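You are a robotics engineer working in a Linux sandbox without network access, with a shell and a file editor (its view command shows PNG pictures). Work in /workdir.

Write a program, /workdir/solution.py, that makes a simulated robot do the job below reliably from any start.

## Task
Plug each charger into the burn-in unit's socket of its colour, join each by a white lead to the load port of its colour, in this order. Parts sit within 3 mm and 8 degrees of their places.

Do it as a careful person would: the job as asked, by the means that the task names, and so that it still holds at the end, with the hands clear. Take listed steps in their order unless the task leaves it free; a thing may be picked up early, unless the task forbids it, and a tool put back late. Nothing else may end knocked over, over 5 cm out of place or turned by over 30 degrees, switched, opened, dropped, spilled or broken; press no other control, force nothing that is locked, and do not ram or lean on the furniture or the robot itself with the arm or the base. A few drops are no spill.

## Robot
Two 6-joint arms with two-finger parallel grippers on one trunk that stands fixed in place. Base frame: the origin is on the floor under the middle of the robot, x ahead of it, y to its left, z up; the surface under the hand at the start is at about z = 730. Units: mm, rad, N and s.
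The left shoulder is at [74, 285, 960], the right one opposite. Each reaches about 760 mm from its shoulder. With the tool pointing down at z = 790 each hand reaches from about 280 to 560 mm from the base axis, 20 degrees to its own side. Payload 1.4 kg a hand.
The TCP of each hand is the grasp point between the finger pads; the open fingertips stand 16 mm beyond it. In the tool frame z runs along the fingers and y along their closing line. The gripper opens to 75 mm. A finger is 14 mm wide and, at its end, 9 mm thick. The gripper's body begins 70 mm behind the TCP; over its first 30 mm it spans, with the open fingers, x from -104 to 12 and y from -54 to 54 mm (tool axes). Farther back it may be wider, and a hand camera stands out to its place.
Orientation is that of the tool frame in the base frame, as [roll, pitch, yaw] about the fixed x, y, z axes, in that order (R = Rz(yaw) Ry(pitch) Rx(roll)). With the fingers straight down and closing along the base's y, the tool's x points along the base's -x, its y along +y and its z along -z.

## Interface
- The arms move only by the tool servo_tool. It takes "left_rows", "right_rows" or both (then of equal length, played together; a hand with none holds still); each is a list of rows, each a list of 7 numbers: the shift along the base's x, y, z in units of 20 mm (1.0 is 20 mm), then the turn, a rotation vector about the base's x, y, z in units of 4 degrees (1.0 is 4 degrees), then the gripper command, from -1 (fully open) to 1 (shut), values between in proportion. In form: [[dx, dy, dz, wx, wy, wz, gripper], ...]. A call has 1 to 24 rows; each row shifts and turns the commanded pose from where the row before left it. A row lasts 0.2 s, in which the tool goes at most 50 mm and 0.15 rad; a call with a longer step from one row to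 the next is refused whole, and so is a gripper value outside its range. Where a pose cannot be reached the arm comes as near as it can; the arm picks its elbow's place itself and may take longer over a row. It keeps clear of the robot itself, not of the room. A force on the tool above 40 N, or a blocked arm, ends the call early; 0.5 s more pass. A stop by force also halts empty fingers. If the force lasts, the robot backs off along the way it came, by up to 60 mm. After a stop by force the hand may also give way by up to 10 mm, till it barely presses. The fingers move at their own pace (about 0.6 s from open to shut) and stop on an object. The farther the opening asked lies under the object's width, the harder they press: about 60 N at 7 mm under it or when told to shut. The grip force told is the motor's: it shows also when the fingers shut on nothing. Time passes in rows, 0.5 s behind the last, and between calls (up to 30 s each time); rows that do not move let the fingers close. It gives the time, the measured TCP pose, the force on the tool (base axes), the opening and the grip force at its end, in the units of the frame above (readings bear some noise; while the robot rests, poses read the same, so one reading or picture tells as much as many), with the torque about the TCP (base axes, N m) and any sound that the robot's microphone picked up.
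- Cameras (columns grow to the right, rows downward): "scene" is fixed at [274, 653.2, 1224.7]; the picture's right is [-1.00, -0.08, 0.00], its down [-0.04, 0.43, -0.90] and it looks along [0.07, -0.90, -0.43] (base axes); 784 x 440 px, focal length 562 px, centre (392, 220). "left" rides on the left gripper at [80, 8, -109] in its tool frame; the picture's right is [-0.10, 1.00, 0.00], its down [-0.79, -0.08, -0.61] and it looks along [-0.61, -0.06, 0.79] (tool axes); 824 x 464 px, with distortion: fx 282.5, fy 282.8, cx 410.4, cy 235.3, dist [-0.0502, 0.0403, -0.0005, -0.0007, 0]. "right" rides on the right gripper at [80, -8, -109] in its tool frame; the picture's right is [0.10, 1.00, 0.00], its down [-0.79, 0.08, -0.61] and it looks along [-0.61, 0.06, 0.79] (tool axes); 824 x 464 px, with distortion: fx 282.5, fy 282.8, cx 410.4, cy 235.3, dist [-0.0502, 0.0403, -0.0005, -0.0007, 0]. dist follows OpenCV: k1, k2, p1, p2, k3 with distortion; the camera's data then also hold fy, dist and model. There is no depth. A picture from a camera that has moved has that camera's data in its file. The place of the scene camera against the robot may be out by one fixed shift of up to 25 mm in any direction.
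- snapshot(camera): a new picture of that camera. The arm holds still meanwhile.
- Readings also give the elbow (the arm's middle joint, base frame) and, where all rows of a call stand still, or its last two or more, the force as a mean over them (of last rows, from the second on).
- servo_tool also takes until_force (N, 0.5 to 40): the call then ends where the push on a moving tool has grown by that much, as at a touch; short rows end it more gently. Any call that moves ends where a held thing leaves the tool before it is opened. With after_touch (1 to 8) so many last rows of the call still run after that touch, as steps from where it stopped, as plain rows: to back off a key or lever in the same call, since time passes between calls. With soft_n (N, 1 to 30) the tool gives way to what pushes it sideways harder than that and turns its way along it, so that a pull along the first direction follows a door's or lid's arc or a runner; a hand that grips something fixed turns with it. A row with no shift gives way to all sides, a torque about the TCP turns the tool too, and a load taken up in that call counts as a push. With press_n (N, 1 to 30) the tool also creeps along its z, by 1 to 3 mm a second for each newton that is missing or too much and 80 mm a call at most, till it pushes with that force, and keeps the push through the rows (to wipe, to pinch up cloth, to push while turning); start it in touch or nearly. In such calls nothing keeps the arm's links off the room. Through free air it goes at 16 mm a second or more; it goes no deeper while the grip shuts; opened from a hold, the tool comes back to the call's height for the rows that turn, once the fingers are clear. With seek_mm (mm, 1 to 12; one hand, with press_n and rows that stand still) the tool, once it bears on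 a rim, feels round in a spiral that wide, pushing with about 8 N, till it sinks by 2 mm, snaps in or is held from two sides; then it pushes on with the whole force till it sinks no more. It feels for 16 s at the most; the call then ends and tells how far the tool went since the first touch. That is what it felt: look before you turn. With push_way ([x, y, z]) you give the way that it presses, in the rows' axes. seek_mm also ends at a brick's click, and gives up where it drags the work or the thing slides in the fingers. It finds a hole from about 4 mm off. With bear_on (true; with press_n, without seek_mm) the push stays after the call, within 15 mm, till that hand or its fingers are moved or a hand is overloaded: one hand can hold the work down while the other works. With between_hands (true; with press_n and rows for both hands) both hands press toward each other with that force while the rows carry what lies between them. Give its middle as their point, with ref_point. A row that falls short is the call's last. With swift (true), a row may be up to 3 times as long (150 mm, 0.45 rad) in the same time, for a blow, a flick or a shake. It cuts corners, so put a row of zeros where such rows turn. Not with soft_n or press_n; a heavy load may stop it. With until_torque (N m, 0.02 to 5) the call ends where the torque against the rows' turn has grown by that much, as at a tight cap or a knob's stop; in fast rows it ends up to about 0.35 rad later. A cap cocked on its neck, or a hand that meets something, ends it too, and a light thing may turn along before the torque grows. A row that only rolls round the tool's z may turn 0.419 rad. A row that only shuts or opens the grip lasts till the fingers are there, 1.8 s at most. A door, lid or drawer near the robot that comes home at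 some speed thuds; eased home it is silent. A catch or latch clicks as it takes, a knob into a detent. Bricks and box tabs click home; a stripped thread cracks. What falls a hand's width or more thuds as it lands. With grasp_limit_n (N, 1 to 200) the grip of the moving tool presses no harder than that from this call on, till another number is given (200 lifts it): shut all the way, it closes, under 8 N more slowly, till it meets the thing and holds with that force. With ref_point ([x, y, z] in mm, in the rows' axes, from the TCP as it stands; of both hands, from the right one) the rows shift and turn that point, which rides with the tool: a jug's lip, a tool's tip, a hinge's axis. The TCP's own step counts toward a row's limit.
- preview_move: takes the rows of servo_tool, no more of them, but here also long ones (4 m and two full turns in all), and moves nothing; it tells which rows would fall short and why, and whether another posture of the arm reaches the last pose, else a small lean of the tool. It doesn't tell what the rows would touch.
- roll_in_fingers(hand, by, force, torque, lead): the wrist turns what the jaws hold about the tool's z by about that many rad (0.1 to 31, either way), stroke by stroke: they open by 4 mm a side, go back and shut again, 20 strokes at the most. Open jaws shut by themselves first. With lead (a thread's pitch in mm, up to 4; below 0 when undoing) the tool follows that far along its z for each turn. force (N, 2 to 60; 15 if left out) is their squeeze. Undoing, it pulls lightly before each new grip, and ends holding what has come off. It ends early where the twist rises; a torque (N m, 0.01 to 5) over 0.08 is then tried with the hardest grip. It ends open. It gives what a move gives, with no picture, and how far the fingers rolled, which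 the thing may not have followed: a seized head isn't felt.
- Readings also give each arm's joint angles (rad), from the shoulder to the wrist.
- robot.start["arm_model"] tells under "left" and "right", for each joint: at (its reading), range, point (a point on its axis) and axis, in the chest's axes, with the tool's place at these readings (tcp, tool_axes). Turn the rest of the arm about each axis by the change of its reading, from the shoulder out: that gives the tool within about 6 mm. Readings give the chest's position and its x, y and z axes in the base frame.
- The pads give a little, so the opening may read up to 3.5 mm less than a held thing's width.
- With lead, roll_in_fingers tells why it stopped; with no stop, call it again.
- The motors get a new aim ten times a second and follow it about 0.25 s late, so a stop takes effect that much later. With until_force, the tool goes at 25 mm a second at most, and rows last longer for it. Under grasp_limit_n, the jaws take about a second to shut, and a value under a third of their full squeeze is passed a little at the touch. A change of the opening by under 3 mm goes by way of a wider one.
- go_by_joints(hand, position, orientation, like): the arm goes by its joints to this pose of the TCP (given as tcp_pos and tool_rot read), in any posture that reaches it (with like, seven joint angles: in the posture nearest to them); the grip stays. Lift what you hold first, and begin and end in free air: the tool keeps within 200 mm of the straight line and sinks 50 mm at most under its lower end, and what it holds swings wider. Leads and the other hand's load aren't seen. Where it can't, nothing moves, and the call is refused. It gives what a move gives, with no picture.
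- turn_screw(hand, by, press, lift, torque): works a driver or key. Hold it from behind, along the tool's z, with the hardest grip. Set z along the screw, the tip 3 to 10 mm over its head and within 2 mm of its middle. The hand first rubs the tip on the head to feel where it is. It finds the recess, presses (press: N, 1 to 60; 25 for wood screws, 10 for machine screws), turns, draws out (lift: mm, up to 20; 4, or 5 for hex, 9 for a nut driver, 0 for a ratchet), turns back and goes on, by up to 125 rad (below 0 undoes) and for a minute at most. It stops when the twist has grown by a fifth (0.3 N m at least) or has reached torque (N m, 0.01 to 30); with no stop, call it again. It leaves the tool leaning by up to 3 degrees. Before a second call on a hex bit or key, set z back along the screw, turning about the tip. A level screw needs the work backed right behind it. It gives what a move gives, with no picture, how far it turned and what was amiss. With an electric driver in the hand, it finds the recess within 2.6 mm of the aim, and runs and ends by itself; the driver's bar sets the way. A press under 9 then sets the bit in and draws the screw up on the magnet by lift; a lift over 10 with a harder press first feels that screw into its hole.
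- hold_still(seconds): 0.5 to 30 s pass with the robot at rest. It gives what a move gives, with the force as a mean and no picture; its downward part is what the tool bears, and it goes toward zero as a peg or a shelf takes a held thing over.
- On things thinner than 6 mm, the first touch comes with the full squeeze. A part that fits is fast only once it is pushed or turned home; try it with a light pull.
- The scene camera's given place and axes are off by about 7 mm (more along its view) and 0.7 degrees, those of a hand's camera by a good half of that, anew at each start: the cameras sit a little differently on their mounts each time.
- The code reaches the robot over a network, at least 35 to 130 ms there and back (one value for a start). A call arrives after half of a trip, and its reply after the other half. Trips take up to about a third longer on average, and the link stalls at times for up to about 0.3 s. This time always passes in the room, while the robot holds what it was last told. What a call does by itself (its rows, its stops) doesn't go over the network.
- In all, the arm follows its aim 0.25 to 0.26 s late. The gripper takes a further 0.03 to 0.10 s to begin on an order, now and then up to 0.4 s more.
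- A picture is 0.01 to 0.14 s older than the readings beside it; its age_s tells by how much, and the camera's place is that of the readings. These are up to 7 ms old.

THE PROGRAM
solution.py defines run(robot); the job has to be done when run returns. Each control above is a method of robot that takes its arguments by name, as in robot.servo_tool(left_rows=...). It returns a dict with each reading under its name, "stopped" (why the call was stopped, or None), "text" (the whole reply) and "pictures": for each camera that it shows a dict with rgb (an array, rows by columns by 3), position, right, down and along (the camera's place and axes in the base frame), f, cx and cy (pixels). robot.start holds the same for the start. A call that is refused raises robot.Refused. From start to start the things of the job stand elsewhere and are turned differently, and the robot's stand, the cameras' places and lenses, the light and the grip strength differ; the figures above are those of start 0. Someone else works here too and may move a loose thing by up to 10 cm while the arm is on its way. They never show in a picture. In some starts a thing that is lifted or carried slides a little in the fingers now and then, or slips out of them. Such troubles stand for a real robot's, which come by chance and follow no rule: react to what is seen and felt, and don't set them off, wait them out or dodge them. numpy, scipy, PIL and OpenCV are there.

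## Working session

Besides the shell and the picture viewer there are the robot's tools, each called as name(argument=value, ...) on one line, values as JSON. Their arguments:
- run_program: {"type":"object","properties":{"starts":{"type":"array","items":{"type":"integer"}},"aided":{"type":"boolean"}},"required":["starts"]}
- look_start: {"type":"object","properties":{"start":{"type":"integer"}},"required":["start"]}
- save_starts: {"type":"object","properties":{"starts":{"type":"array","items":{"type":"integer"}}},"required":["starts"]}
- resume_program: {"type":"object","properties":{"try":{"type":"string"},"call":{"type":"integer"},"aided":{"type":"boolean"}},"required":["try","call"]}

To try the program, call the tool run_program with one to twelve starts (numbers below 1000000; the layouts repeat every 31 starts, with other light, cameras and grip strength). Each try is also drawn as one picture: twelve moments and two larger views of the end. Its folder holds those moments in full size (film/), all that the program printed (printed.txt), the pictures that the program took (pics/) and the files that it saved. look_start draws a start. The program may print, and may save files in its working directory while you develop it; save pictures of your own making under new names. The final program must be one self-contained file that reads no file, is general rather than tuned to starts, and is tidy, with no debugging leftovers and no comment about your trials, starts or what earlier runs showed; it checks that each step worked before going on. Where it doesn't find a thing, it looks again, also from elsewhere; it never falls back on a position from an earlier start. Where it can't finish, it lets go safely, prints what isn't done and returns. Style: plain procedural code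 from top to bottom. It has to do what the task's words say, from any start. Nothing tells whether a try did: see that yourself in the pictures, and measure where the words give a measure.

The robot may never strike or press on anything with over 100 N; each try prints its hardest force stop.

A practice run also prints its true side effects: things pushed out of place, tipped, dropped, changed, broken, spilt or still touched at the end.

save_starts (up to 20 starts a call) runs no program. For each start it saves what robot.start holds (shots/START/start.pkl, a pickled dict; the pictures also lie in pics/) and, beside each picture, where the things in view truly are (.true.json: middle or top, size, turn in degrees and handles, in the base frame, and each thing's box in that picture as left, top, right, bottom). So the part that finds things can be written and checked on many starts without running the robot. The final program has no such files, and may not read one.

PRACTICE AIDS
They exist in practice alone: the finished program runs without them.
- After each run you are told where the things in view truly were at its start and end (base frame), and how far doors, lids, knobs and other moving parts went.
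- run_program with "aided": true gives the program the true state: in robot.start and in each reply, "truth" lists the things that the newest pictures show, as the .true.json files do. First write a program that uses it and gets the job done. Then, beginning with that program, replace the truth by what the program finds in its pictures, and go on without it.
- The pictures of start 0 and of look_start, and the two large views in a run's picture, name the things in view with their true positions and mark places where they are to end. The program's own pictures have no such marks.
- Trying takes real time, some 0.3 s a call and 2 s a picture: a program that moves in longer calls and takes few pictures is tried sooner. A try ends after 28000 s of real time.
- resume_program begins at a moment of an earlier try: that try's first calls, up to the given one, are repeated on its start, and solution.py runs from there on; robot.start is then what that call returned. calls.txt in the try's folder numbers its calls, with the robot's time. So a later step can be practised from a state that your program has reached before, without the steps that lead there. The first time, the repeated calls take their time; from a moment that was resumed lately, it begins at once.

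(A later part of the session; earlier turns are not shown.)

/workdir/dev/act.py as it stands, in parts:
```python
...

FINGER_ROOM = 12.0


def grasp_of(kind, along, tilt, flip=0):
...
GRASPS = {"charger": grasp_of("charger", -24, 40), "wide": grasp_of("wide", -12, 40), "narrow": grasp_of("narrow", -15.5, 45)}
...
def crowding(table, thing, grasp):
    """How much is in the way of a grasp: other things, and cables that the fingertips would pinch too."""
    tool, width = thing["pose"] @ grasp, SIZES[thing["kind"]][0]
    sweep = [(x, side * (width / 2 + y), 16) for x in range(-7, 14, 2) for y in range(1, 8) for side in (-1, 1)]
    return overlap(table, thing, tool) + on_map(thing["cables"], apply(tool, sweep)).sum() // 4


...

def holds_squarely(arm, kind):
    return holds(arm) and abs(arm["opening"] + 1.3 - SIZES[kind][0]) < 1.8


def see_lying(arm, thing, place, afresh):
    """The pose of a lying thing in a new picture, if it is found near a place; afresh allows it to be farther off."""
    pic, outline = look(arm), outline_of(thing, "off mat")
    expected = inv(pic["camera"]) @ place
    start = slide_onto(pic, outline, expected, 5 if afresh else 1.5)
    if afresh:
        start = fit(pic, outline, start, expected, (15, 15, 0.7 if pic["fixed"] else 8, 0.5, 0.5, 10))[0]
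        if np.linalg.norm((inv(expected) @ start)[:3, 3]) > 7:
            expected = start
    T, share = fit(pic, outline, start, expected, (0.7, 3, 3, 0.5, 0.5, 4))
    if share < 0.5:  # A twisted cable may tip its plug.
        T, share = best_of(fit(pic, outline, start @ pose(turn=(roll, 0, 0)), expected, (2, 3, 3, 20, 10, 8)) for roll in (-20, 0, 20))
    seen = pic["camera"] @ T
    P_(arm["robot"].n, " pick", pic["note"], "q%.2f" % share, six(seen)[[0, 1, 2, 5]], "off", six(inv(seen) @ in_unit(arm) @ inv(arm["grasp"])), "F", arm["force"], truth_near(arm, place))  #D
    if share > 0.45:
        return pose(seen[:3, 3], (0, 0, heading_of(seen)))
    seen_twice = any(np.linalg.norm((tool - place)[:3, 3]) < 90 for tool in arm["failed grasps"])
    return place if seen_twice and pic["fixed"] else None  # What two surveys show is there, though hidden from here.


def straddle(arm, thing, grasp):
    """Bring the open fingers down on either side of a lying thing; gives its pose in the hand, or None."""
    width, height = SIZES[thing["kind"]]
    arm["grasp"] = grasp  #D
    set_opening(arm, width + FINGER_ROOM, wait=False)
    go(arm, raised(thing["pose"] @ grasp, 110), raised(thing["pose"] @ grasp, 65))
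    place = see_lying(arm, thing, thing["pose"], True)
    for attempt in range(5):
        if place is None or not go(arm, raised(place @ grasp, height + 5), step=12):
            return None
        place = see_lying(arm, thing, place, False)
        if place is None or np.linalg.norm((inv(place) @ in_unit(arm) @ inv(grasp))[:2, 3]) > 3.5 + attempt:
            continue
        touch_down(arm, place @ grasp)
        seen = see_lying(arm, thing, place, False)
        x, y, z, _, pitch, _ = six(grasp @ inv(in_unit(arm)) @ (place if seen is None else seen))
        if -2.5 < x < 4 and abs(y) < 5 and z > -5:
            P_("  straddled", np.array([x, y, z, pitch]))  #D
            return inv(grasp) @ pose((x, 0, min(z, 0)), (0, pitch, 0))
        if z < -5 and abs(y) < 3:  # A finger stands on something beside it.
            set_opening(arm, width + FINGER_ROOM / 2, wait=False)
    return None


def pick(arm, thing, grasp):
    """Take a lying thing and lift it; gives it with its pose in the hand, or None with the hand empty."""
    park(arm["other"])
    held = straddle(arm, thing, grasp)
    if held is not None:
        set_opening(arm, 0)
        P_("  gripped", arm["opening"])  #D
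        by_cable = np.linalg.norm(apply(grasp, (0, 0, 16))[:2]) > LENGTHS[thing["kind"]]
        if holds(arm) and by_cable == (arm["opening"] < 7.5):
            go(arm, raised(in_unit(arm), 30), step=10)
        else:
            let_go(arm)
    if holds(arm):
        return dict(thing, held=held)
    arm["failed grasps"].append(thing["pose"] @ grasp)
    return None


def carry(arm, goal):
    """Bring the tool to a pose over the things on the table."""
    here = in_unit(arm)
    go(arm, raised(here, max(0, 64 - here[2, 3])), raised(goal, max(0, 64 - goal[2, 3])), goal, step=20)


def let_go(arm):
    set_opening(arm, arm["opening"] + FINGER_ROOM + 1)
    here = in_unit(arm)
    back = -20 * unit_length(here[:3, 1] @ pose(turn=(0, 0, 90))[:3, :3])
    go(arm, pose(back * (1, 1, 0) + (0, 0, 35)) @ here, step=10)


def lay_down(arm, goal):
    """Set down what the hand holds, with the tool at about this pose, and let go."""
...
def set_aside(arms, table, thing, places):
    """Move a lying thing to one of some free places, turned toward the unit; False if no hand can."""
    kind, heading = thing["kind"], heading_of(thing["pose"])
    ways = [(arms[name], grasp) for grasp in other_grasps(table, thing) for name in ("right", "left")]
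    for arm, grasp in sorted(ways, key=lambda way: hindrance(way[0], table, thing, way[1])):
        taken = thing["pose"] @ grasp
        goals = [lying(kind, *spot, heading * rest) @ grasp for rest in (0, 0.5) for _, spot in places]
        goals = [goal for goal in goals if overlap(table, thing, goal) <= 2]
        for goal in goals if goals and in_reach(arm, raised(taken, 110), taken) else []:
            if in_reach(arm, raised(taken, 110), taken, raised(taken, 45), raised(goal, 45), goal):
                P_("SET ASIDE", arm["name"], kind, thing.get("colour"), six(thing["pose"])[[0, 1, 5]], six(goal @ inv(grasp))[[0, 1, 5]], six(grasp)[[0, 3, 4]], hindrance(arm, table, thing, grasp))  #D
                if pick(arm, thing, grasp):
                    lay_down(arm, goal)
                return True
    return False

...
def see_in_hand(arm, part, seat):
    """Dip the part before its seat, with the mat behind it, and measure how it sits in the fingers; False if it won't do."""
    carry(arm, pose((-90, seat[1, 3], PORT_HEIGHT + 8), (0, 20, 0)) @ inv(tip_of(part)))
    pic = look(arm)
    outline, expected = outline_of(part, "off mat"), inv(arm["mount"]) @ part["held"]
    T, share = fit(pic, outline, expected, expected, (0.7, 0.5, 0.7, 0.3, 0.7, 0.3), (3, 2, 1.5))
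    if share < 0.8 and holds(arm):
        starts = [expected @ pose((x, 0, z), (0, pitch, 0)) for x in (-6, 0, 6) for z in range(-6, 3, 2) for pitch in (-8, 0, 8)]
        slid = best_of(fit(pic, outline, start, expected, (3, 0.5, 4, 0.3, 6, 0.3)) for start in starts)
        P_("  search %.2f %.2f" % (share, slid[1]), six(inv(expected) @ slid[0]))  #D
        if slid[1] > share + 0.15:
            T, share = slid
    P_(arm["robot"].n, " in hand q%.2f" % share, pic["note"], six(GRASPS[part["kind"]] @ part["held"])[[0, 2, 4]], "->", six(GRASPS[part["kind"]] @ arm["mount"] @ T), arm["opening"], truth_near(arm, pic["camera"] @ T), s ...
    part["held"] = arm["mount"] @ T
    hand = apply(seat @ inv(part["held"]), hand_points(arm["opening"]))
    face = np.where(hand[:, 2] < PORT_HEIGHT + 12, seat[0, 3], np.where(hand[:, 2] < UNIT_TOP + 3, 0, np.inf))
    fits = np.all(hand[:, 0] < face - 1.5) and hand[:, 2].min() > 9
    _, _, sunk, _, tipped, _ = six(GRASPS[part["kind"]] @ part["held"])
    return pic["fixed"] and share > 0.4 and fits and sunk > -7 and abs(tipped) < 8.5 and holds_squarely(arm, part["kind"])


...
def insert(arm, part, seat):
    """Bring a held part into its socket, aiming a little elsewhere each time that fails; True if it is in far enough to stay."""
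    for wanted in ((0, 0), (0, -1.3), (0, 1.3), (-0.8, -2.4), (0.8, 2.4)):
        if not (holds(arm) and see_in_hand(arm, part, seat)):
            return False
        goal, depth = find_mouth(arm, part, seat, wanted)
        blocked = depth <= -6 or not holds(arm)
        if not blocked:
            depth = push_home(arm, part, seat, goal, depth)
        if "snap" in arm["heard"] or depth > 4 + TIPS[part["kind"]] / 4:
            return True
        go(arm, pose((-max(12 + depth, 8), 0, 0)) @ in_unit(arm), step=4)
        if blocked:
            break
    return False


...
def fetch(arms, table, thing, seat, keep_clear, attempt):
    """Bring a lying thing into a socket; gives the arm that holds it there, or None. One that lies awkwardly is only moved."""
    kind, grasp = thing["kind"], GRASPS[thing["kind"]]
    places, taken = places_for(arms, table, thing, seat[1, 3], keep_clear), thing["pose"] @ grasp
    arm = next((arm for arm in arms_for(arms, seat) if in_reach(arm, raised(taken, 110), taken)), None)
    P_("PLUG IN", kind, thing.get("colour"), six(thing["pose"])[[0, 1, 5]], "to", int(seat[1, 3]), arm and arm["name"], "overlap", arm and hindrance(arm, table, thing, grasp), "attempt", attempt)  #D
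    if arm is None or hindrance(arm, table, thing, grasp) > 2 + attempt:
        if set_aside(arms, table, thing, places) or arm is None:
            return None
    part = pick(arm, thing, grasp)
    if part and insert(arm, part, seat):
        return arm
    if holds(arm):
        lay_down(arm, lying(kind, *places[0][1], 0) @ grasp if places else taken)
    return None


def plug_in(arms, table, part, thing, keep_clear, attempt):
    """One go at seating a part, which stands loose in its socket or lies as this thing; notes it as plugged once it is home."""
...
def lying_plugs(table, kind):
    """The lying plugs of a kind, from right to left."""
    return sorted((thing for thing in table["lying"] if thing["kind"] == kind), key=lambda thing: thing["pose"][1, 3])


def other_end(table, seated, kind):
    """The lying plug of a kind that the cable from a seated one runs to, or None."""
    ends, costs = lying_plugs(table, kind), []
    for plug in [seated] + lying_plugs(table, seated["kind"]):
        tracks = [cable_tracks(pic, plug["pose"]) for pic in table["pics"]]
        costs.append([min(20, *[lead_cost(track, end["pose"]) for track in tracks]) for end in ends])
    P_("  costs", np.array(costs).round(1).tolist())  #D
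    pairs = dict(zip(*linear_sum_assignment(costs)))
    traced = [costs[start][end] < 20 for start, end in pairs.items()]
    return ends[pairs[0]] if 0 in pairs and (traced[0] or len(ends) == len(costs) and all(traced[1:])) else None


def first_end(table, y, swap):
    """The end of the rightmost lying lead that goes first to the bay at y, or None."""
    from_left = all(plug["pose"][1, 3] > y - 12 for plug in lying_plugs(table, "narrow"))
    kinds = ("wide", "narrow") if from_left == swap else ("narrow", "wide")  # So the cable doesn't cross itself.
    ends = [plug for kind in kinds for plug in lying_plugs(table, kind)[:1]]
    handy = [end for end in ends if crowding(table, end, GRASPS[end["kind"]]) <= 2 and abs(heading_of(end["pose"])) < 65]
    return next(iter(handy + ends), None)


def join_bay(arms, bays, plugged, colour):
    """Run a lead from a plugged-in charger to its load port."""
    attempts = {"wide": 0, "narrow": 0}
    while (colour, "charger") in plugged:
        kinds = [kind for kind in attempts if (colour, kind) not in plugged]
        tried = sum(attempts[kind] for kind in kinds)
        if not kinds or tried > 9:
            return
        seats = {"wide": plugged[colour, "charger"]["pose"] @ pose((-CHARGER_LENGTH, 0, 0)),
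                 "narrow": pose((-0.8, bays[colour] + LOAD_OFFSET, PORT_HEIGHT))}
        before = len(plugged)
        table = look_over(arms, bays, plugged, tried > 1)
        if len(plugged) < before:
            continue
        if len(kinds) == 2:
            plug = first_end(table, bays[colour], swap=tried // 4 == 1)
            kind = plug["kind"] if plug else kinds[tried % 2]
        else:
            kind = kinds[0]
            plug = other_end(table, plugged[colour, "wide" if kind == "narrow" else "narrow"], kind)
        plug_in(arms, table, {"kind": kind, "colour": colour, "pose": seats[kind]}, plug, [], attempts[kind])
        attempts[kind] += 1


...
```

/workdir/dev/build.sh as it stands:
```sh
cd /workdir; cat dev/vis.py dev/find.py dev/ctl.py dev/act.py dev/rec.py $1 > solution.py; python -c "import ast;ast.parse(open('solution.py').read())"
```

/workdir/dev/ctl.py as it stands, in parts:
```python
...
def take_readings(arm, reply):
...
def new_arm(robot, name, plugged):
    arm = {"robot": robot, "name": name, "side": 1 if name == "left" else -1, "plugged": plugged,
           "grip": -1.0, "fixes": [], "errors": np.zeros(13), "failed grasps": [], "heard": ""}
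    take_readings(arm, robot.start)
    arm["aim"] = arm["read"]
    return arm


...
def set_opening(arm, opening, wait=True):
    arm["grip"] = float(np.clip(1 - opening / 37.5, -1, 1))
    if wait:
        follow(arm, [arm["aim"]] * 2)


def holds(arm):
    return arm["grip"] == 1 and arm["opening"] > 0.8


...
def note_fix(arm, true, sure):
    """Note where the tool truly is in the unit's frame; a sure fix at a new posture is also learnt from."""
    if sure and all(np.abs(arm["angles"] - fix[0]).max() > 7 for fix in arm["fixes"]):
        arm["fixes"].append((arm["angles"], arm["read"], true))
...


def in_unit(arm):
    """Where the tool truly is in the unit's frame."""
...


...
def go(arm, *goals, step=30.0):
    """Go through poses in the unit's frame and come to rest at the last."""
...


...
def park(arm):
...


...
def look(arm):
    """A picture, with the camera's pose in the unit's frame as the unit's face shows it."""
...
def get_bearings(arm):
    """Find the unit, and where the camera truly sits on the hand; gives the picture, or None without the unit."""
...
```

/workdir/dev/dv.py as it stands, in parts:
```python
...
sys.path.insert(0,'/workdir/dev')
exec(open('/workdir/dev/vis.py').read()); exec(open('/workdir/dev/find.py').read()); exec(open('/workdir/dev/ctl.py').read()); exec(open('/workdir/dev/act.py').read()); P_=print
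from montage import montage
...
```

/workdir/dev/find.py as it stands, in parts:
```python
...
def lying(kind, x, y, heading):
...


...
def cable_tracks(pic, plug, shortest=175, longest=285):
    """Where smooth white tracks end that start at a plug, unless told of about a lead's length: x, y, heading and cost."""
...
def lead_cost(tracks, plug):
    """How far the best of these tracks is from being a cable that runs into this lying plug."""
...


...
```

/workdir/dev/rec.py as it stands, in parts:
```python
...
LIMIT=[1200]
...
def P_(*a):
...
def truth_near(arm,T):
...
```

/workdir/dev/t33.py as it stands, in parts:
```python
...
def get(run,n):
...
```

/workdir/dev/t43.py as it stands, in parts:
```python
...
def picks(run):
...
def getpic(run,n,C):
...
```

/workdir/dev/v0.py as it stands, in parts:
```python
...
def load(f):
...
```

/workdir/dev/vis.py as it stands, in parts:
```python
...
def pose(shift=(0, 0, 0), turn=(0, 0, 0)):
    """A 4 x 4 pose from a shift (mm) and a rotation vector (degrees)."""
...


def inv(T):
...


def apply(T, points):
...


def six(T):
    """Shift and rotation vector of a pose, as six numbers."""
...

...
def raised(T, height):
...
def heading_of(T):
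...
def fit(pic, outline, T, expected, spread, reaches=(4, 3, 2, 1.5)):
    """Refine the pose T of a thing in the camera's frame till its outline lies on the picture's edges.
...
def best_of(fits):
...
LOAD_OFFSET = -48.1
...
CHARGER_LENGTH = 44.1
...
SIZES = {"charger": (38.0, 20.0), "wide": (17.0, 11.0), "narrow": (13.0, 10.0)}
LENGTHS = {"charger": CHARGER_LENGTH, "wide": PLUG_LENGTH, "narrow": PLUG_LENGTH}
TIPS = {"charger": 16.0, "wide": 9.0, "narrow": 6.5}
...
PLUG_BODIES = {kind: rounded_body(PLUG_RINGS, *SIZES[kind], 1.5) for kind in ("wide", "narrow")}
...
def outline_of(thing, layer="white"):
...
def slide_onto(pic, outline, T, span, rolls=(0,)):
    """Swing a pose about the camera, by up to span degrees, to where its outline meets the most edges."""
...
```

View /workdir/dev/m.png

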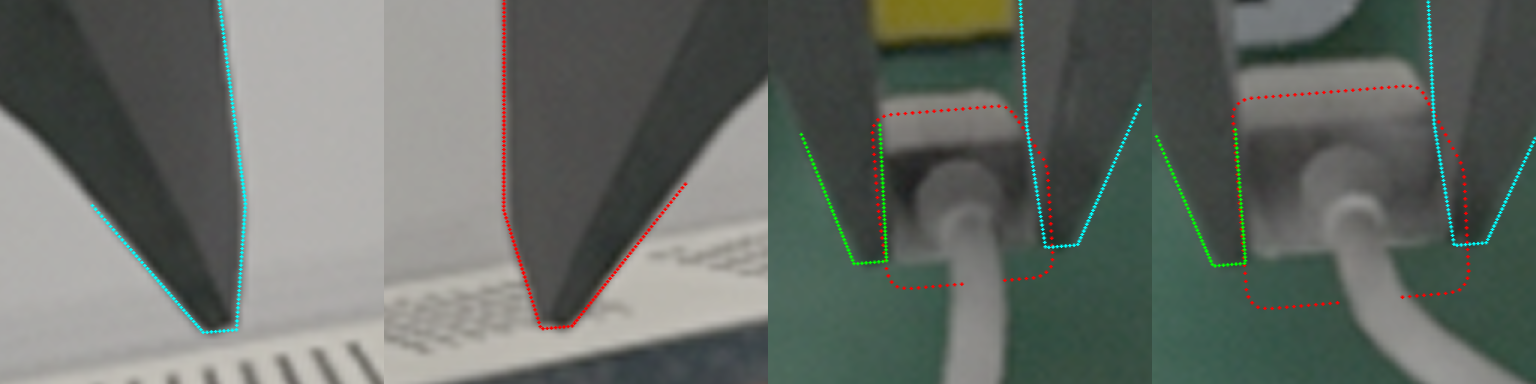

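```bash
cd /workdir && python - <<'EOF'
import re
s=open('dev/act.py').read()
def rep(a,b):
    global s
    assert s.count(a)==1,(s.count(a),a)
    s=s.replace(a,b)
old=s[s.index('def see_lying'):s.index('def straddle')]
new='''def fit_lying(pic, thing, place, afresh):
    """A lying thing's pose in the unit's frame, near a place, and how well it fits; afresh allows it to be farther off."""
    outline, expected = outline_of(thing, "off mat"), inv(pic["camera"]) @ place
    start = slide_onto(pic, outline, expected, 5 if afresh else 1.5)
    if afresh:
        starts = [T @ pose((x, 0, 0)) for T in (expected, start) for x in (0, -8, 8)]
        start, share = best_of(fit(pic, outline, T, expected, (15, 15, 0.7 if pic["fixed"] else 8, 0.5, 0.5, 10)) for T in starts)
        if share > 0.65 and np.linalg.norm((inv(expected) @ start)[:3, 3]) > 7:
            expected = start
    T, share = fit(pic, outline, start, expected, (0.7, 3, 3, 0.5, 0.5, 4))
    if share < 0.7:  # A twisted cable may roll its plug.
        rolled = [expected @ pose(turn=(roll, 0, 0)) for roll in range(-75, 91, 15)]
        tipped = best_of(fit(pic, outline, slide_onto(pic, outline, R, 3), R, (1, 3, 3, 8, 4, 6)) for R in rolled)
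        if tipped[1] > share + 0.15:
            T, share = tipped
    return pic["camera"] @ T, share


def see_lying(arm, thing, place, afresh):
    """The pose in which to take a lying thing, if a new picture shows it near a place; the hand follows a roll part of the way."""
    pic = look(arm)
    seen, share = fit_lying(pic, thing, place, afresh)
    roll = (np.degrees(np.arctan2(seen[2, 1], seen[2, 2])) + 90) % 180 - 90
    P_(arm["robot"].n, " pick", pic["note"], "q%.2f" % share, six(seen)[[0, 1, 2, 5]], "roll %d" % roll, "off", six(inv(seen) @ in_unit(arm) @ inv(arm["grasp"])), "F", arm["force"], truth_near(arm, place))  #D
    if share > 0.45:
        return pose(seen[:3, 3], (0, 0, heading_of(seen))) @ pose(turn=(np.clip(roll, -25, 25) * (20 < abs(roll) < 70), 0, 0))
    seen_twice = any(np.linalg.norm((tool - place)[:3, 3]) < 90 for tool in arm["failed grasps"])
    return place if seen_twice and pic["fixed"] else None  # What two surveys show is there, though hidden from here.


'''
rep(old,new)
old=s[s.index('def pick('):s.index('def carry')]
new='''def pick(arm, thing, grasp, anyhow):
    """Take a lying thing, squarely or anyhow, and lift it; gives it with its pose in the hand, or None with the hand empty."""
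    park(arm["other"])
    held = straddle(arm, thing, grasp)
    if held is not None:
        set_opening(arm, 0)
        P_("  gripped", arm["opening"])  #D
        least, most = (0.8, 7.5) if by_cable(thing, grasp) else (7.5, SIZES[thing["kind"]][0] + 3.5)
        if least < arm["opening"] < most if anyhow else holds_squarely(arm, thing["kind"]):
            go(arm, raised(in_unit(arm), 30), step=10)
        else:
            let_go(arm)
    if holds(arm):
        return dict(thing, held=held)
    arm["failed grasps"].append(thing["pose"] @ grasp)
    return None


'''
rep(old,new)
rep('''def holds_squarely(''','''def by_cable(thing, grasp):
    return np.linalg.norm(apply(grasp, (0, 0, 16))[:2]) > LENGTHS[thing["kind"]]


def holds_squarely(''')
rep('''                if pick(arm, thing, grasp):
                    lay_down(arm, goal)
                return True
''','''                if pick(arm, thing, grasp, anyhow=True):
                    if not (by_cable(thing, grasp) or holds_squarely(arm, kind)):  # It lay on its side: tip it over, either way in turn.
                        arm["tipping"] *= -1
                        goal = goal @ inv(grasp) @ pose((0, 0, 4), (arm["tipping"], 0, 0)) @ grasp
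                    lay_down(arm, goal)
                return True
''')
rep('part = pick(arm, thing, grasp)\n','part = pick(arm, thing, grasp, anyhow=False)\n')
rep('''    outline, expected = outline_of(part, "off mat"), inv(arm["mount"]) @ part["held"]
    T, share = fit(pic, outline, expected, expected, (0.7, 0.5, 0.7, 0.3, 0.7, 0.3), (3, 2, 1.5))
    if share < 0.8 and holds(arm):
        starts = [expected @ pose((x, 0, z), (0, pitch, 0)) for x in (-6, 0, 6) for z in range(-6, 3, 2) for pitch in (-8, 0, 8)]
        slid = best_of(fit(pic, outline, start, expected, (3, 0.5, 4, 0.3, 6, 0.3)) for start in starts)
''','''    outlines, expected = [outline_of(part, layer) for layer in ("off mat", "white")], inv(arm["mount"]) @ part["held"]
    T, share = best_of(fit(pic, outline, expected, expected, (0.7, 0.5, 0.7, 0.3, 0.7, 0.3), (3, 2, 1.5)) for outline in outlines)
    if share < 0.8 and holds(arm):
        starts = [expected @ pose((x, 0, z), (0, pitch, 0)) for x in (-6, 0, 6) for z in range(-6, 5, 2) for pitch in (-8, 0, 8)]
        slid = best_of(fit(pic, outline, start, expected, (3, 0.5, 4, 0.3, 6, 0.3)) for start in starts for outline in outlines)
''')
rep('''pose((-max(12 + depth, 8), 0, 0))''','''pose((-14 - TIPS[part["kind"]], 0, 0))''')
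old=s[s.index('def other_end'):s.index('def join_bay')]
new='''def other_end(table, seated, kind):
    """The lying plug of a kind that the cable from a seated one runs to, or None."""
    ends, costs = lying_plugs(table, kind), []
    taken = [seated["colour"]] + [part["colour"] for part in table["plugged"] if part["kind"] == kind]
    rivals = [plug for plug in table["lying"] + table["plugged"] if plug["kind"] == seated["kind"] and plug.get("colour") not in taken]
    for plug in [seated] + rivals:
        tracks = [cable_tracks(pic, plug["pose"]) for pic in table["pics"]]
        costs.append([min(20, *[lead_cost(track, end["pose"]) for track in tracks]) for end in ends])
    P_("  costs", np.array(costs).round(1).tolist())  #D
    pairs = dict(zip(*linear_sum_assignment(costs)))
    traced = [costs[start][end] < 20 for start, end in pairs.items()]
    return ends[pairs[0]] if 0 in pairs and (traced[0] or len(ends) == len(costs) and all(traced[1:])) else None


def first_end(table, y):
    """The ends of the rightmost lying lead, the one that had better go first to the bay at y in front."""
    def bother(end):
        across = end["pose"][1, 3] - y if end["kind"] == "wide" else y + LOAD_OFFSET - end["pose"][1, 3]
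        awkward = crowding(table, end, GRASPS[end["kind"]]) > 2 or abs(heading_of(end["pose"])) > 65
        return max(across - 25, 0) + 10 * awkward + 4 * (end["kind"] == "narrow")  # Carried across the other end, it twists the cable.
    return sorted((plug for kind in PLUG_BODIES for plug in lying_plugs(table, kind)[:1]), key=bother)


'''
rep(old,new.replace('def first_end','def first_ends'))
rep('''            plug = first_end(table, bays[colour], swap=tried // 4 == 1)
''','''            ends = first_ends(table, bays[colour])
            plug = ends[-1 if tried // 4 == 1 else 0] if ends else None
''')
open('dev/act.py','w').write(s)
s=open('dev/ctl.py').read()
rep('"failed grasps": [], "heard": ""}','"failed grasps": [], "tipping": 45, "heard": ""}')
open('dev/ctl.py','w').write(s)
EOF
export OMP_NUM_THREADS=1 OPENBLAS_NUM_THREADS=1
cat > dev/t48.py <<'EOF'
exec(open('/workdir/dev/t43.py').read().split("if __name__=='__main__':\n  for")[0])
import time
for run in sys.argv[1:]:
    C=pickle.load(open('/workdir/dev/cam_%s.pkl'%run,'rb'))
    for th in picks(run):
        if th['kind']=='charger' and th['looks'][0][0]>100: continue
        place=th['pose']; res=[]; t=time.time()
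        for k,(n,q0,v) in enumerate(th['looks'][:3]):
            if n not in C: continue
            pic=getpic(run,n,C); seen,q=fit_lying(pic,th,place,k==0)
            roll=(np.degrees(np.arctan2(seen[2,1],seen[2,2]))+90)%180-90
            res.append('%.2f(%.2f) %s r%d'%(q,q0,six(inv(th['pose'])@pose(seen[:3,3],(0,0,heading_of(seen))))[[0,1,2,5]].round().astype(int),roll))
            if q>0.45: place=pose(seen[:3,3],(0,0,heading_of(seen)))@pose(turn=(np.clip(roll,-25,25)*(20<abs(roll)<70),0,0))
        if res: print(run[9:],th['looks'][0][0],th['kind'][:2],' | '.join(res),flush=True)
EOF
python dev/t48.py 017_start19 017_start14 > dev/o1.txt & python dev/t48.py 017_start17 017_start13; wait; cat dev/o1.txt
```

```text
17 13 ch 0.96(0.96) [-1  0  0 -1] r0 | 0.93(0.95) [-1  0  0  0] r0 | 0.64(0.64) [-1  0  0  0] r0
17 45 ch 0.98(0.98) [0 0 1 0] r0 | 0.94(0.94) [-1  0  0  0] r0 | 0.70(0.69) [-1  0  0  0] r0
17 77 ch 0.98(0.98) [0 0 0 0] r0 | 0.98(0.97) [0 0 0 0] r0 | 0.65(0.65) [0 1 0 1] r0
17 198 wi 0.95(0.92) [ 0  0 -1  0] r0 | 0.94(0.91) [0 1 0 0] r0 | 0.87(0.89) [0 1 0 0] r0
17 226 na 0.98(0.97) [0 0 1 1] r0 | 0.73(0.70) [ 0 -1  0  1] r0 | 0.48(0.64) [ 0 -1  0  2] r0
17 254 na 0.96(0.95) [0 0 0 0] r0 | 0.64(0.64) [0 0 0 0] r0 | 0.44(0.45) [0 0 0 1] r0
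17 282 wi 0.90(0.87) [ 0 -1 -1  0] r0 | 0.78(0.84) [ 0  0 -1  0] r0 | 0.51(0.52) [ 0  2 -1  1] r0
17 310 wi 0.92(0.90) [ 0  0 -1  0] r0 | 0.90(0.91) [ 0  0 -1  0] r0 | 0.83(0.83) [ 0 -1 -1  0] r0
17 336 na 0.98(0.98) [ 0 -1 -1  1] r0 | 0.95(0.97) [ 0 -1 -1  0] r0 | 0.77(0.75) [ 0 -1  0  1] r0
17 364 wi 0.86(0.92) [0 0 0 1] r0 | 0.90(0.88) [0 1 0 0] r0 | 0.97(0.93) [0 0 0 0] r0
17 392 na 0.95(0.55) [ 0 -1 -1  1] r0 | 0.82(0.53) [ 0  0 -1  1] r0 | 0.59(0.46) [ 0 -1 -1  1] r0
17 429 na 0.20(0.26) [ 0  4 -3 -3] r0
17 445 na 0.16(0.21) [-1 13 -5 -4] r0 | 0.07(0.21) [0 0 4 0] r0 | 0.22(0.11) [-1  2 -7 -3] r-20
17 478 na 0.77(0.77) [ 0 -1 -2  2] r0 | 0.95(0.94) [ 0 -1 -2  2] r0 | 0.97(0.97) [ 0 -1 -3  2] r0
17 504 na 0.95(0.96) [ 0 -2 -1 -1] r0 | 0.87(0.88) [ 0 -2 -1 -1] r0 | 0.87(0.87) [ 0 -2 -1  0] r0
17 545 na 0.95(0.95) [ 0 -1 -1  1] r0 | 0.80(0.65) [ 0  0 -1  1] r-1 | 0.85(0.59) [ 0 -1  0  1] r-1
17 577 wi 0.89(0.89) [ 0  0 -2  0] r0 | 0.82(0.77) [ 0  1 -1  0] r0 | 0.91(0.81) [ 0  1 -1  0] r0
17 654 na 1.00(1.00) [ 0  0 -1  0] r0 | 0.91(0.93) [ 0  0 -1  0] r0 | 0.69(0.71) [0 0 0 1] r0
17 690 wi 0.80(0.79) [ 0  0 -1  1] r0 | 0.64(0.64) [0 0 0 0] r0 | 0.60(0.60) [ 0  0  0 -1] r0
13 14 ch 0.98(0.98) [0 0 0 0] r0 | 0.97(0.97) [0 0 0 0] r0 | 0.69(0.69) [-1  0  0  0] r0
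13 52 ch 0.97(0.97) [ 0 -1  0  0] r0 | 0.88(0.87) [0 0 0 0] r0 | 0.87(0.86) [0 0 0 0] r0
13 84 ch 0.97(0.97) [ 0 -1  0 -1] r0 | 0.78(0.77) [ 0 -1  0 -1] r0 | 0.69(0.71) [-1 -1  0 -1] r0
13 208 wi 0.91(0.92) [ 0  0 -2  0] r0 | 0.91(0.91) [ 0  0 -1  0] r0 | 0.85(0.86) [-1  0 -1  2] r0
13 257 na 1.00(1.00) [0 0 0 2] r0 | 0.80(0.79) [ 0 -1 -1  2] r0 | 0.78(0.75) [ 0  0 -1  1] r0
13 299 na 0.83(0.85) [ 0 -1  1 -1] r0 | 0.79(0.76) [ 0 -1  1 -3] r0 | 0.52(0.50) [ 0  0  1 -2] r0
13 341 na 0.85(0.85) [0 0 0 0] r0 | 0.72(0.72) [ 0  0  0 -1] r0 | 0.59(0.60) [ 0 -1  0  0] r0
13 383 na 0.99(0.63) [0 1 0 0] r16 | 0.93(0.93) [0 0 1 0] r16 | 0.75(0.74) [0 0 1 1] r17
13 415 na 0.98(0.98) [0 0 0 1] r0 | 0.92(0.93) [0 0 0 1] r0 | 0.74(0.74) [0 0 0 1] r0
13 451 wi 0.95(0.95) [ 0  0 -1  0] r0 | 0.93(0.93) [ 0  0 -1  1] r0 | 0.87(0.87) [ 0  0 -1  1] r0
13 485 na 0.99(1.00) [0 0 0 0] r0 | 0.90(0.90) [0 0 0 0] r0 | 0.78(0.78) [0 0 0 0] r0
13 587 na 0.90(0.90) [0 0 0 0] r0 | 0.83(0.82) [ 0  0 -1  1] r0 | 0.71(0.73) [ 0  0 -1  2] r0
19 14 ch 0.97(0.97) [ 0 -1  0 -1] r0 | 0.91(0.90) [ 0 -1 -1 -2] r0 | 0.66(0.66) [ 0 -1  0 -2] r0
19 49 ch 0.98(0.96) [-1 -2  0 -2] r0 | 0.93(0.94) [-1 -2  0 -2] r0 | 0.79(0.79) [-2 -2  0 -2] r0
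19 100 ch 0.97(0.97) [ 0  0  0 -1] r0 | 0.92(0.93) [-1  0 -1  0] r0 | 0.70(0.69) [-1  0 -1 -1] r0
19 200 wi 0.94(0.94) [ 0  0 -1  1] r0 | 0.97(0.97) [ 0  0 -1  1] r0 | 0.61(0.59) [ 0  0 -1  2] r0
19 230 na 0.91(0.50) [ 0 -1 -2 -2] r0 | 0.93(0.64) [ 0 -2 -1 -2] r0 | 0.95(0.61) [ 0 -2 -1 -1] r0
19 259 na 0.89(0.92) [ 0  1  0 -4] r36 | 0.85(0.84) [ 0  1  1 -4] r38 | 0.55(0.50) [ 0  2  2 -1] r41
19 287 na 0.94(0.68) [ 0 -1  1 -6] r53 | 0.88(0.40) [ 0 -1  2 -5] r53
19 303 na 0.84(0.67) [ 0  0  0 -6] r48 | 0.86(0.45) [-1 -1  2 -6] r55 | 0.71(0.35) [-1 -1  2 -6] r55
19 331 na 0.92(0.65) [ 0  0  0 -3] r60 | 0.93(0.56) [-1  0  0 -2] r61 | 0.67(0.63) [-1  0  1 -2] r60
19 359 na 0.93(0.64) [0 5 0 0] r68 | 0.78(0.53) [0 5 1 0] r69 | 0.65(0.52) [0 5 1 1] r67
19 387 na 0.91(0.54) [ 0  4 -2  1] r72 | 0.83(0.53) [ 0  3 -1  1] r73 | 0.77(0.43) [0 3 0 2] r75
19 415 na 0.93(0.59) [ 0  3 -1  0] r75 | 0.85(0.44) [0 3 0 0] r77 | 0.61(0.45) [0 3 0 0] r76
19 443 na 0.96(0.48) [0 3 0 0] r78 | 0.85(0.50) [0 3 0 0] r77 | 0.65(0.46) [0 3 1 1] r79
19 471 na 0.90(0.49) [0 3 0 0] r80 | 0.88(0.51) [0 3 0 0] r78 | 0.94(0.46) [0 3 0 0] r80
19 499 wi 0.97(0.97) [ 0  0 -2  0] r0 | 0.93(0.95) [ 0  1 -2 -1] r0 | 0.71(0.63) [ 0  1 -2  0] r0
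19 525 na 0.84(0.70) [ 0 -2 -1  0] r0 | 0.80(0.57) [ 0 -2  0  2] r0 | 0.44(0.41) [ 0 -1  0  1] r0
19 558 na 0.75(0.60) [ 0  5 -6  0] r0 | 0.89(0.68) [-1  4 -1  0] r75 | 0.92(0.53) [-1  4 -2 -1] r75
19 584 na 0.89(0.44) [0 1 0 0] r-72
19 598 na 0.89(0.53) [ 0  2 -1  1] r-71 | 0.91(0.46) [ 0  2 -1  1] r-72 | 0.67(0.38) [ 0  1 -1  1] r-72
19 626 na 0.91(0.85) [ 0  0 -1  0] r0 | 0.46(0.34) [ 0  1  1 -2] r39 | 0.30(0.36) [ 0 -2  0 -1] r24
19 651 na 0.87(0.86) [ 0 -1 -1 -1] r0 | 0.76(0.78) [ 0 -1 -2  0] r0 | 0.49(0.51) [ 0 -2 -2  2] r0
19 677 wi 0.91(0.90) [ 0  1 -3 -1] r0 | 0.97(0.98) [-1  0 -3  0] r0 | 0.82(0.83) [-1  1 -3 -1] r0
14 34 ch 0.84(0.87) [1 1 0 0] r0 | 0.88(0.89) [ 1  1 -1  0] r0 | 0.60(0.59) [ 1  1 -1  0] r0
14 70 ch 0.99(0.99) [0 0 0 1] r0 | 0.97(0.98) [0 0 0 1] r0 | 0.93(0.91) [-1  0  0  1] r0
14 98 ch 0.97(0.97) [ 0  0 -1  0] r0 | 0.94(0.95) [-1  0 -1  0] r0 | 0.94(0.94) [-1  0 -1  1] r0
14 561 wi 0.88(0.85) [ 0  0 -4  0] r0 | 0.88(0.68) [-1  1 -4  0] r0 | 0.84(0.66) [-2  1 -4 -1] r-2
14 591 na 0.94(0.94) [  4 -16   0  -1] r0 | 0.92(0.93) [  4 -18   0  -1] r0 | 0.68(0.71) [  4 -17   0  -1] r0
14 619 wi 0.62(0.64) [ 0  2 -7 -4] r0 | 0.76(0.72) [-1  1 -6 -4] r-1 | 0.62(0.69) [-1  1 -5 -4] r0
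14 649 na 0.71(0.74) [ 0  1 -2  0] r0 | 0.51(0.56) [ 0  3 -2  0] r0 | 0.50(0.53) [ 0  7 -4  0] r-14
14 685 na 0.96(0.50) [0 3 0 1] r-32 | 0.66(0.41) [-1  8 -2 -9] r-4
```

```bash
cd /workdir && python - <<'EOF'
s=open('dev/act.py').read()
def rep(a,b):
    global s
    assert s.count(a)==1,(s.count(a),a)
    s=s.replace(a,b)
rep('if share < 0.7:  # A twisted','if share < 0.8:  # A twisted')
rep('if tipped[1] > share + 0.15:','if tipped[1] > share + 0.12:')
rep('''    if share > 0.45:
        return pose(seen[:3, 3], (0, 0, heading_of(seen))) @ pose(turn=(np.clip(roll, -25, 25) * (20 < abs(roll) < 70), 0, 0))
''','''    if afresh:
        arm["roll"] = roll * (share > 0.6)
    if share > 0.45:
        follows = np.clip(arm["roll"], -30, 30) * (20 < abs(arm["roll"]) < ON_ITS_SIDE)
        return pose(seen[:3, 3], (0, 0, heading_of(seen))) @ pose(turn=(follows, 0, 0))
''')
rep('FINGER_ROOM = 12.0\n','FINGER_ROOM = 12.0\nON_ITS_SIDE = 65.0\n')
rep('''    if held is not None:
        set_opening(arm, 0)
        P_("  gripped"''','''    if held is not None and (anyhow or abs(arm["roll"]) < ON_ITS_SIDE):
        set_opening(arm, 0)
        P_("  gripped"''')
rep('''                    if not (by_cable(thing, grasp) or holds_squarely(arm, kind)):  # It lay on its side: tip it over, either way in turn.
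                        arm["tipping"] *= -1
                        goal = goal @ inv(grasp) @ pose((0, 0, 4), (arm["tipping"], 0, 0)) @ grasp
''','''                    if abs(arm["roll"]) > 45 and not by_cable(thing, grasp):  # Twist the cable back.
                        goal = goal @ inv(grasp) @ pose((0, 0, 3), (-50 * np.sign(arm["roll"]), 0, 0)) @ grasp
''')
rep('''        lay_down(arm, lying(kind, *places[0][1], 0) @ grasp if places else taken)
    return None
''','''        lay_down(arm, lying(kind, *places[0][1], 0) @ grasp if places else taken)
    elif part is None and abs(arm["roll"]) > 45:
        set_aside(arms, table, thing, places)
    return None
''')
open('dev/act.py','w').write(s)
s=open('dev/ctl.py').read()
rep('"tipping": 45,','"roll": 0.0,')
open('dev/ctl.py','w').write(s)
EOF
sed -n 175,205p runs/017_start19/calls.txt | cut -c1-100 | head -3; grep -n -E "SURVEY|STATE" runs/017_start19/out.txt | sed -n 5,16p; ls runs/017_start19 | head -20; ls dev/old
```

```text
175 381.4 s servo_tool
176 381.5 s snapshot
177 386.4 s servo_tool
69:129 t=279 SURVEY ['U0.94 3.8', 'U0.90 4.6']
89:165 t=354 SURVEY ['U0.95 6.1', 'U0.96 7.5']
107:STATE s1 call 192
108:197 t=413 SURVEY ['U0.94 5.6', 'U0.96 4.9']
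126:227 t=474 SURVEY ['U0.92 6.5', 'U0.95 4.7']
143:256 t=553 SURVEY ['U0.96 9.4', 'U0.94 5.4']
157:284 t=627 SURVEY ['U0.98 8.6', 'U0.96 6.0', 'U0.95 5.7', 'U0.96 3.7', 'U0.93 4.4']
169:300 t=680 SURVEY ['U0.97 8.6', 'U0.96 7.5', 'U0.94 5.2', 'U0.95 4.2', 'U0.95 3.3']
188:328 t=760 SURVEY ['U0.95 7.9', 'U0.96 7.5', 'U0.96 4.9', 'U0.97 4.0', 'U0.94 3.7']
207:356 t=840 SURVEY ['U0.97 7.1', 'U0.97 7.3', 'U0.97 6.5', 'U0.95 2.8', 'U0.94 4.8']
226:384 t=926 SURVEY ['U0.97 7.7', 'U0.97 5.3', 'U0.96 4.6', 'U0.94 3.5', 'U0.93 3.6']
245:412 t=1010 SURVEY ['U0.98 9.5', 'U0.97 7.2', 'U0.96 4.8', 'U0.97 4.5', 'U0.94 3.1']
calls.txt
film
film.png
log.pkl
out.txt
pics
printed.txt
s1.pkl
solution.py
table01.pkl
table02.pkl
table03.pkl
table04.pkl
table05.pkl
table06.pkl
table07.pkl
table08.pkl
table09.pkl
table10.pkl
table11.pkl
act.py
act15.py
act16.py
act17.py
ctl.py
ctl15.py
ctl16.py
ctl17.py
find.py
find15.py
find16.py
find17.py
vis.py
vis15.py
vis16.py
vis17.py
```

```bash
cd /workdir && cat > dev/exp.py <<'EOF'

def work(rb):
    st,log=pickle.load(open('/workdir/runs/017_start19/log.pkl','rb'))
    rb.start=dict(rb.start,arm_model=st['arm_model'])
    k=pickle.load(open('/workdir/runs/017_start19/s1.pkl','rb')); plugged,bays=k['plugged'],k['bays']
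    plugged['pink','wide']={'kind':'wide','colour':'pink','pose':plugged['pink','charger']['pose']@pose((-CHARGER_LENGTH,0,0))}
    arms={name:new_arm(rb,name,plugged) for name in('left','right')}
    arms['left']['other'],arms['right']['other']=arms['right'],arms['left']
    LIMIT[0]=260
    for arm in arms.values():
        park(arm['other']); get_bearings(arm)
    join_bay(arms,bays,plugged,'pink')
    P_(list(plugged))
EOF
bash dev/build.sh dev/exp.py; sed -n 485,497p runs/017_start19/calls.txt
```

```text
485 1247.1 s snapshot
486 1250.7 s servo_tool
487 1250.8 s snapshot
488 1252.4 s servo_tool
489 1257.6 s servo_tool
490 1258.6 s servo_tool
491 1260.6 s servo_tool
492 1262.0 s servo_tool
493 1265.7 s servo_tool
494 1265.8 s snapshot
495 1268.7 s servo_tool
496 1268.8 s snapshot
497 1275.5 s preview_move
```

resume_program(try="017_start19", call=492, aided=true)

```text
start 19: the program ran to its end; ended at 1288 s after 18 calls; force stops 0; side effects: none; picture: runs/018_start19/film.png
truly, at the start (base frame, mm): yellow charger middle [507.0, -91.0, 740.0], turned -95.0 degrees; blue charger middle [488.0, -331.0, 740.0], turned -123.0 degrees; orange charger middle [508.0, 43.0, 740.0], turned -103.0 degrees; purple charger middle [501.0, -26.0, 740.0], turned -90.0 degrees; pink charger middle [499.0, -254.0, 740.0], turned -98.0 degrees; white lead middle [363.0, 139.0, 732.0]; wide usb plug middle [446.0, 123.0, 735.0], turned -125.0 degrees; narrow usb plug middle [421.0, 90.0, 735.0], turned -125.0 degrees; white lead middle [323.0, -7.0, 733.0]; wide usb plug middle [401.0, 20.0, 735.0], turned -86.0 degrees; narrow usb plug middle [403.0, -22.0, 735.0], turned -86.0 degrees; white lead middle [335.0, -110.0, 733.0]; wide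 usb plug middle [417.0, -111.0, 735.0], turned -106.0 degrees; narrow usb plug middle [405.0, -151.0, 735.0], turned -106.0 degrees; white lead middle [312.0, -219.0, 733.0]; wide usb plug middle [394.0, -222.0, 735.0], turned -108.0 degrees
truly, at the end (base frame, mm): yellow charger middle [556.0, 96.0, 757.0], turned -91.0 degrees; blue charger middle [553.0, -8.0, 758.0], turned -91.0 degrees; orange charger middle [556.0, -112.0, 757.0], turned -90.0 degrees; purple charger middle [556.0, -216.0, 757.0], turned -90.0 degrees; pink charger middle [555.0, -320.0, 757.0], turned -90.0 degrees; white lead middle [363.0, 139.0, 732.0]; wide usb plug middle [446.0, 123.0, 735.0], turned -125.0 degrees; narrow usb plug middle [421.0, 90.0, 735.0], turned -125.0 degrees; white lead middle [323.0, -7.0, 733.0]; wide usb plug middle [401.0, 20.0, 735.0], turned -86.0 degrees; narrow usb plug middle [403.0, -22.0, 735.0], turned -86.0 degrees; white lead middle [335.0, -110.0, 733.0]; wide usb plug middle [417.0, -111.0, 735.0], turned -106.0 degrees; narrow usb plug middle [405.0, -151.0, 735.0], turned -106.0 degrees; white lead middle [312.0, -219.0, 733.0]; wide usb plug middle [394.0, -222.0, 735.0], turned -108.0 degrees
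EXC
```

```bash
cd /workdir && cat runs/018_start19/out.txt | cut -c1-220; cat runs/018_start19/calls.txt | tail -20
```

```text
bearings 0.99 0.00 [  77.6    6.6 -107.2  -28.6  -31.6   91.7]
bearings 1.00 0.00 [  77.5    6.6 -107.3  -28.6  -31.6   91.7]
bearings 1.00 0.00 [  77.4    6.9 -107.3  -28.4  -31.6   91.7]
bearings 1.00 0.00 [  77.5    6.5 -107.3  -28.6  -31.5   91.7]
bearings 0.99 0.00 [  74.2   -5.8 -101.2  -30.7  -27.9   81.1]
bearings 0.99 0.00 [  74.1   -5.8 -101.3  -30.6  -27.8   81.1]
bearings 0.99 0.00 [  74.2   -5.7 -101.2  -30.6  -27.9   81.1]
bearings 0.99 0.00 [  74.1   -5.8 -101.3  -30.6  -27.8   81.1]
Traceback (most recent call last):
  File "solution.py", line 1383, in run
    try: work(rb)
         ~~~~^^^^
  File "solution.py", line 1413, in work
    join_bay(arms,bays,plugged,'pink')
    ~~~~~~~~^^^^^^^^^^^^^^^^^^^^^^^^^^
  File "solution.py", line 1302, in join_bay
    table = look_over(arms, bays, plugged, tried > 1)
  File "solution.py", line 1227, in look_over
    pics = survey(arms, thorough)
  File "solution.py", line 824, in survey
    goal = tool_pose((x - unit_place(arms)[0], y, z), 10)
                          ~~~~~~~~~~^^^^^^
  File "solution.py", line 709, in unit_place
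    return in_base(arms["right"], tool_pose((0, 0, 0), 40))[:2, 3]
           ~~~~~~~^^^^^^^^^^^^^^^^^^^^^^^^^^^^^^^^^^^^^^^^^
  File "solution.py", line 697, in in_base
    goal, angles, scale = inv(to_unit(arm)) @ moved(T, -arm["miss"]), arm["angles"], np.repeat((1, 4), 3)
                                                        ~~~^^^^^^^^
KeyError: 'miss'

END 18 1288.3
491 1259.4 s servo_tool
492 1260.8 s servo_tool
493 1263.5 s servo_tool
494 1266.8 s servo_tool
495 1266.8 s snapshot
496 1268.9 s servo_tool
497 1269.0 s snapshot
498 1271.5 s servo_tool
499 1271.6 s snapshot
500 1274.4 s servo_tool
501 1274.5 s snapshot
502 1278.1 s servo_tool
503 1280.9 s servo_tool
504 1281.0 s snapshot
505 1283.4 s servo_tool
506 1283.5 s snapshot
507 1285.9 s servo_tool
508 1286.0 s snapshot
509 1288.3 s servo_tool
510 1288.4 s snapshot
```

```bash
cd /workdir && cat > dev/exp.py <<'EOF'

def seeded(rb,run,upto):
    st,log=pickle.load(open('/workdir/runs/%s/log.pkl'%run,'rb'))
    C=pickle.load(open('/workdir/dev/cam_%s.pkl'%run,'rb'))
    rb.start=dict(rb.start,arm_model=st['arm_model'])
    k=pickle.load(open('/workdir/runs/%s/s1.pkl'%run,'rb')); plugged,bays=k['plugged'],k['bays']
    arms={name:new_arm(rb,name,plugged) for name in('left','right')}
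    arms['left']['other'],arms['right']['other']=arms['right'],arms['left']
    for n,(name,kw,r) in enumerate(log[:upto],1):
        if name=='servo_tool': take_readings(arms['left' if 'left_rows' in kw else 'right'],r)
        if n in C:
            arm=arms[kw['camera']]; arm['mount']=C[n][3]; note_fix(arm,C[n][0]@inv(arm['mount']),C[n][1]>0.8)
    for arm in arms.values(): take_readings(arm,rb.start); arm['aim']=arm['read']; arm['heard']=''
    return arms,bays,plugged
def work(rb):
    arms,bays,plugged=seeded(rb,'017_start19',492)
    plugged['pink','wide']={'kind':'wide','colour':'pink','pose':plugged['pink','charger']['pose']@pose((-CHARGER_LENGTH,0,0))}
    LIMIT[0]=260
    join_bay(arms,bays,plugged,'pink')
    P_(list(plugged))
EOF
bash dev/build.sh dev/exp.py
```

```text
(no output)
```

resume_program(try="017_start19", call=492, aided=true)

```text
start 19: the program ran to its end; ended at 1960 s after 246 calls; force stops 0; side effects: none; picture: runs/019_start19/film.png
truly, at the start (base frame, mm): yellow charger middle [507.0, -91.0, 740.0], turned -95.0 degrees; blue charger middle [488.0, -331.0, 740.0], turned -123.0 degrees; orange charger middle [508.0, 43.0, 740.0], turned -103.0 degrees; purple charger middle [501.0, -26.0, 740.0], turned -90.0 degrees; pink charger middle [499.0, -254.0, 740.0], turned -98.0 degrees; white lead middle [363.0, 139.0, 732.0]; wide usb plug middle [446.0, 123.0, 735.0], turned -125.0 degrees; narrow usb plug middle [421.0, 90.0, 735.0], turned -125.0 degrees; white lead middle [323.0, -7.0, 733.0]; wide usb plug middle [401.0, 20.0, 735.0], turned -86.0 degrees; narrow usb plug middle [403.0, -22.0, 735.0], turned -86.0 degrees; white lead middle [335.0, -110.0, 733.0]; wide usb plug middle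 [417.0, -111.0, 735.0], turned -106.0 degrees; narrow usb plug middle [405.0, -151.0, 735.0], turned -106.0 degrees; white lead middle [312.0, -219.0, 733.0]; wide usb plug middle [394.0, -222.0, 735.0], turned -108.0 degrees
truly, at the end (base frame, mm): yellow charger middle [556.0, 96.0, 757.0], turned -91.0 degrees; blue charger middle [553.0, -8.0, 758.0], turned -91.0 degrees; orange charger middle [556.0, -112.0, 757.0], turned -90.0 degrees; purple charger middle [556.0, -216.0, 757.0], turned -90.0 degrees; pink charger middle [555.0, -320.0, 757.0], turned -90.0 degrees; white lead middle [363.0, 139.0, 732.0]; wide usb plug middle [446.0, 123.0, 735.0], turned -125.0 degrees; narrow usb plug middle [421.0, 90.0, 735.0], turned -125.0 degrees; white lead middle [323.0, -7.0, 733.0]; wide usb plug middle [401.0, 20.0, 735.0], turned -86.0 degrees; narrow usb plug middle [403.0, -22.0, 735.0], turned -86.0 degrees; white lead middle [335.0, -110.0, 733.0]; wide usb plug middle [417.0, -111.0, 735.0], turned -106.0 degrees; narrow usb plug middle [405.0, -151.0, 735.0], turned -106.0 degrees; white lead middle [312.0, -219.0, 733.0]; wide usb plug middle [394.0, -222.0, 735.0], turned -108.0 degrees
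```

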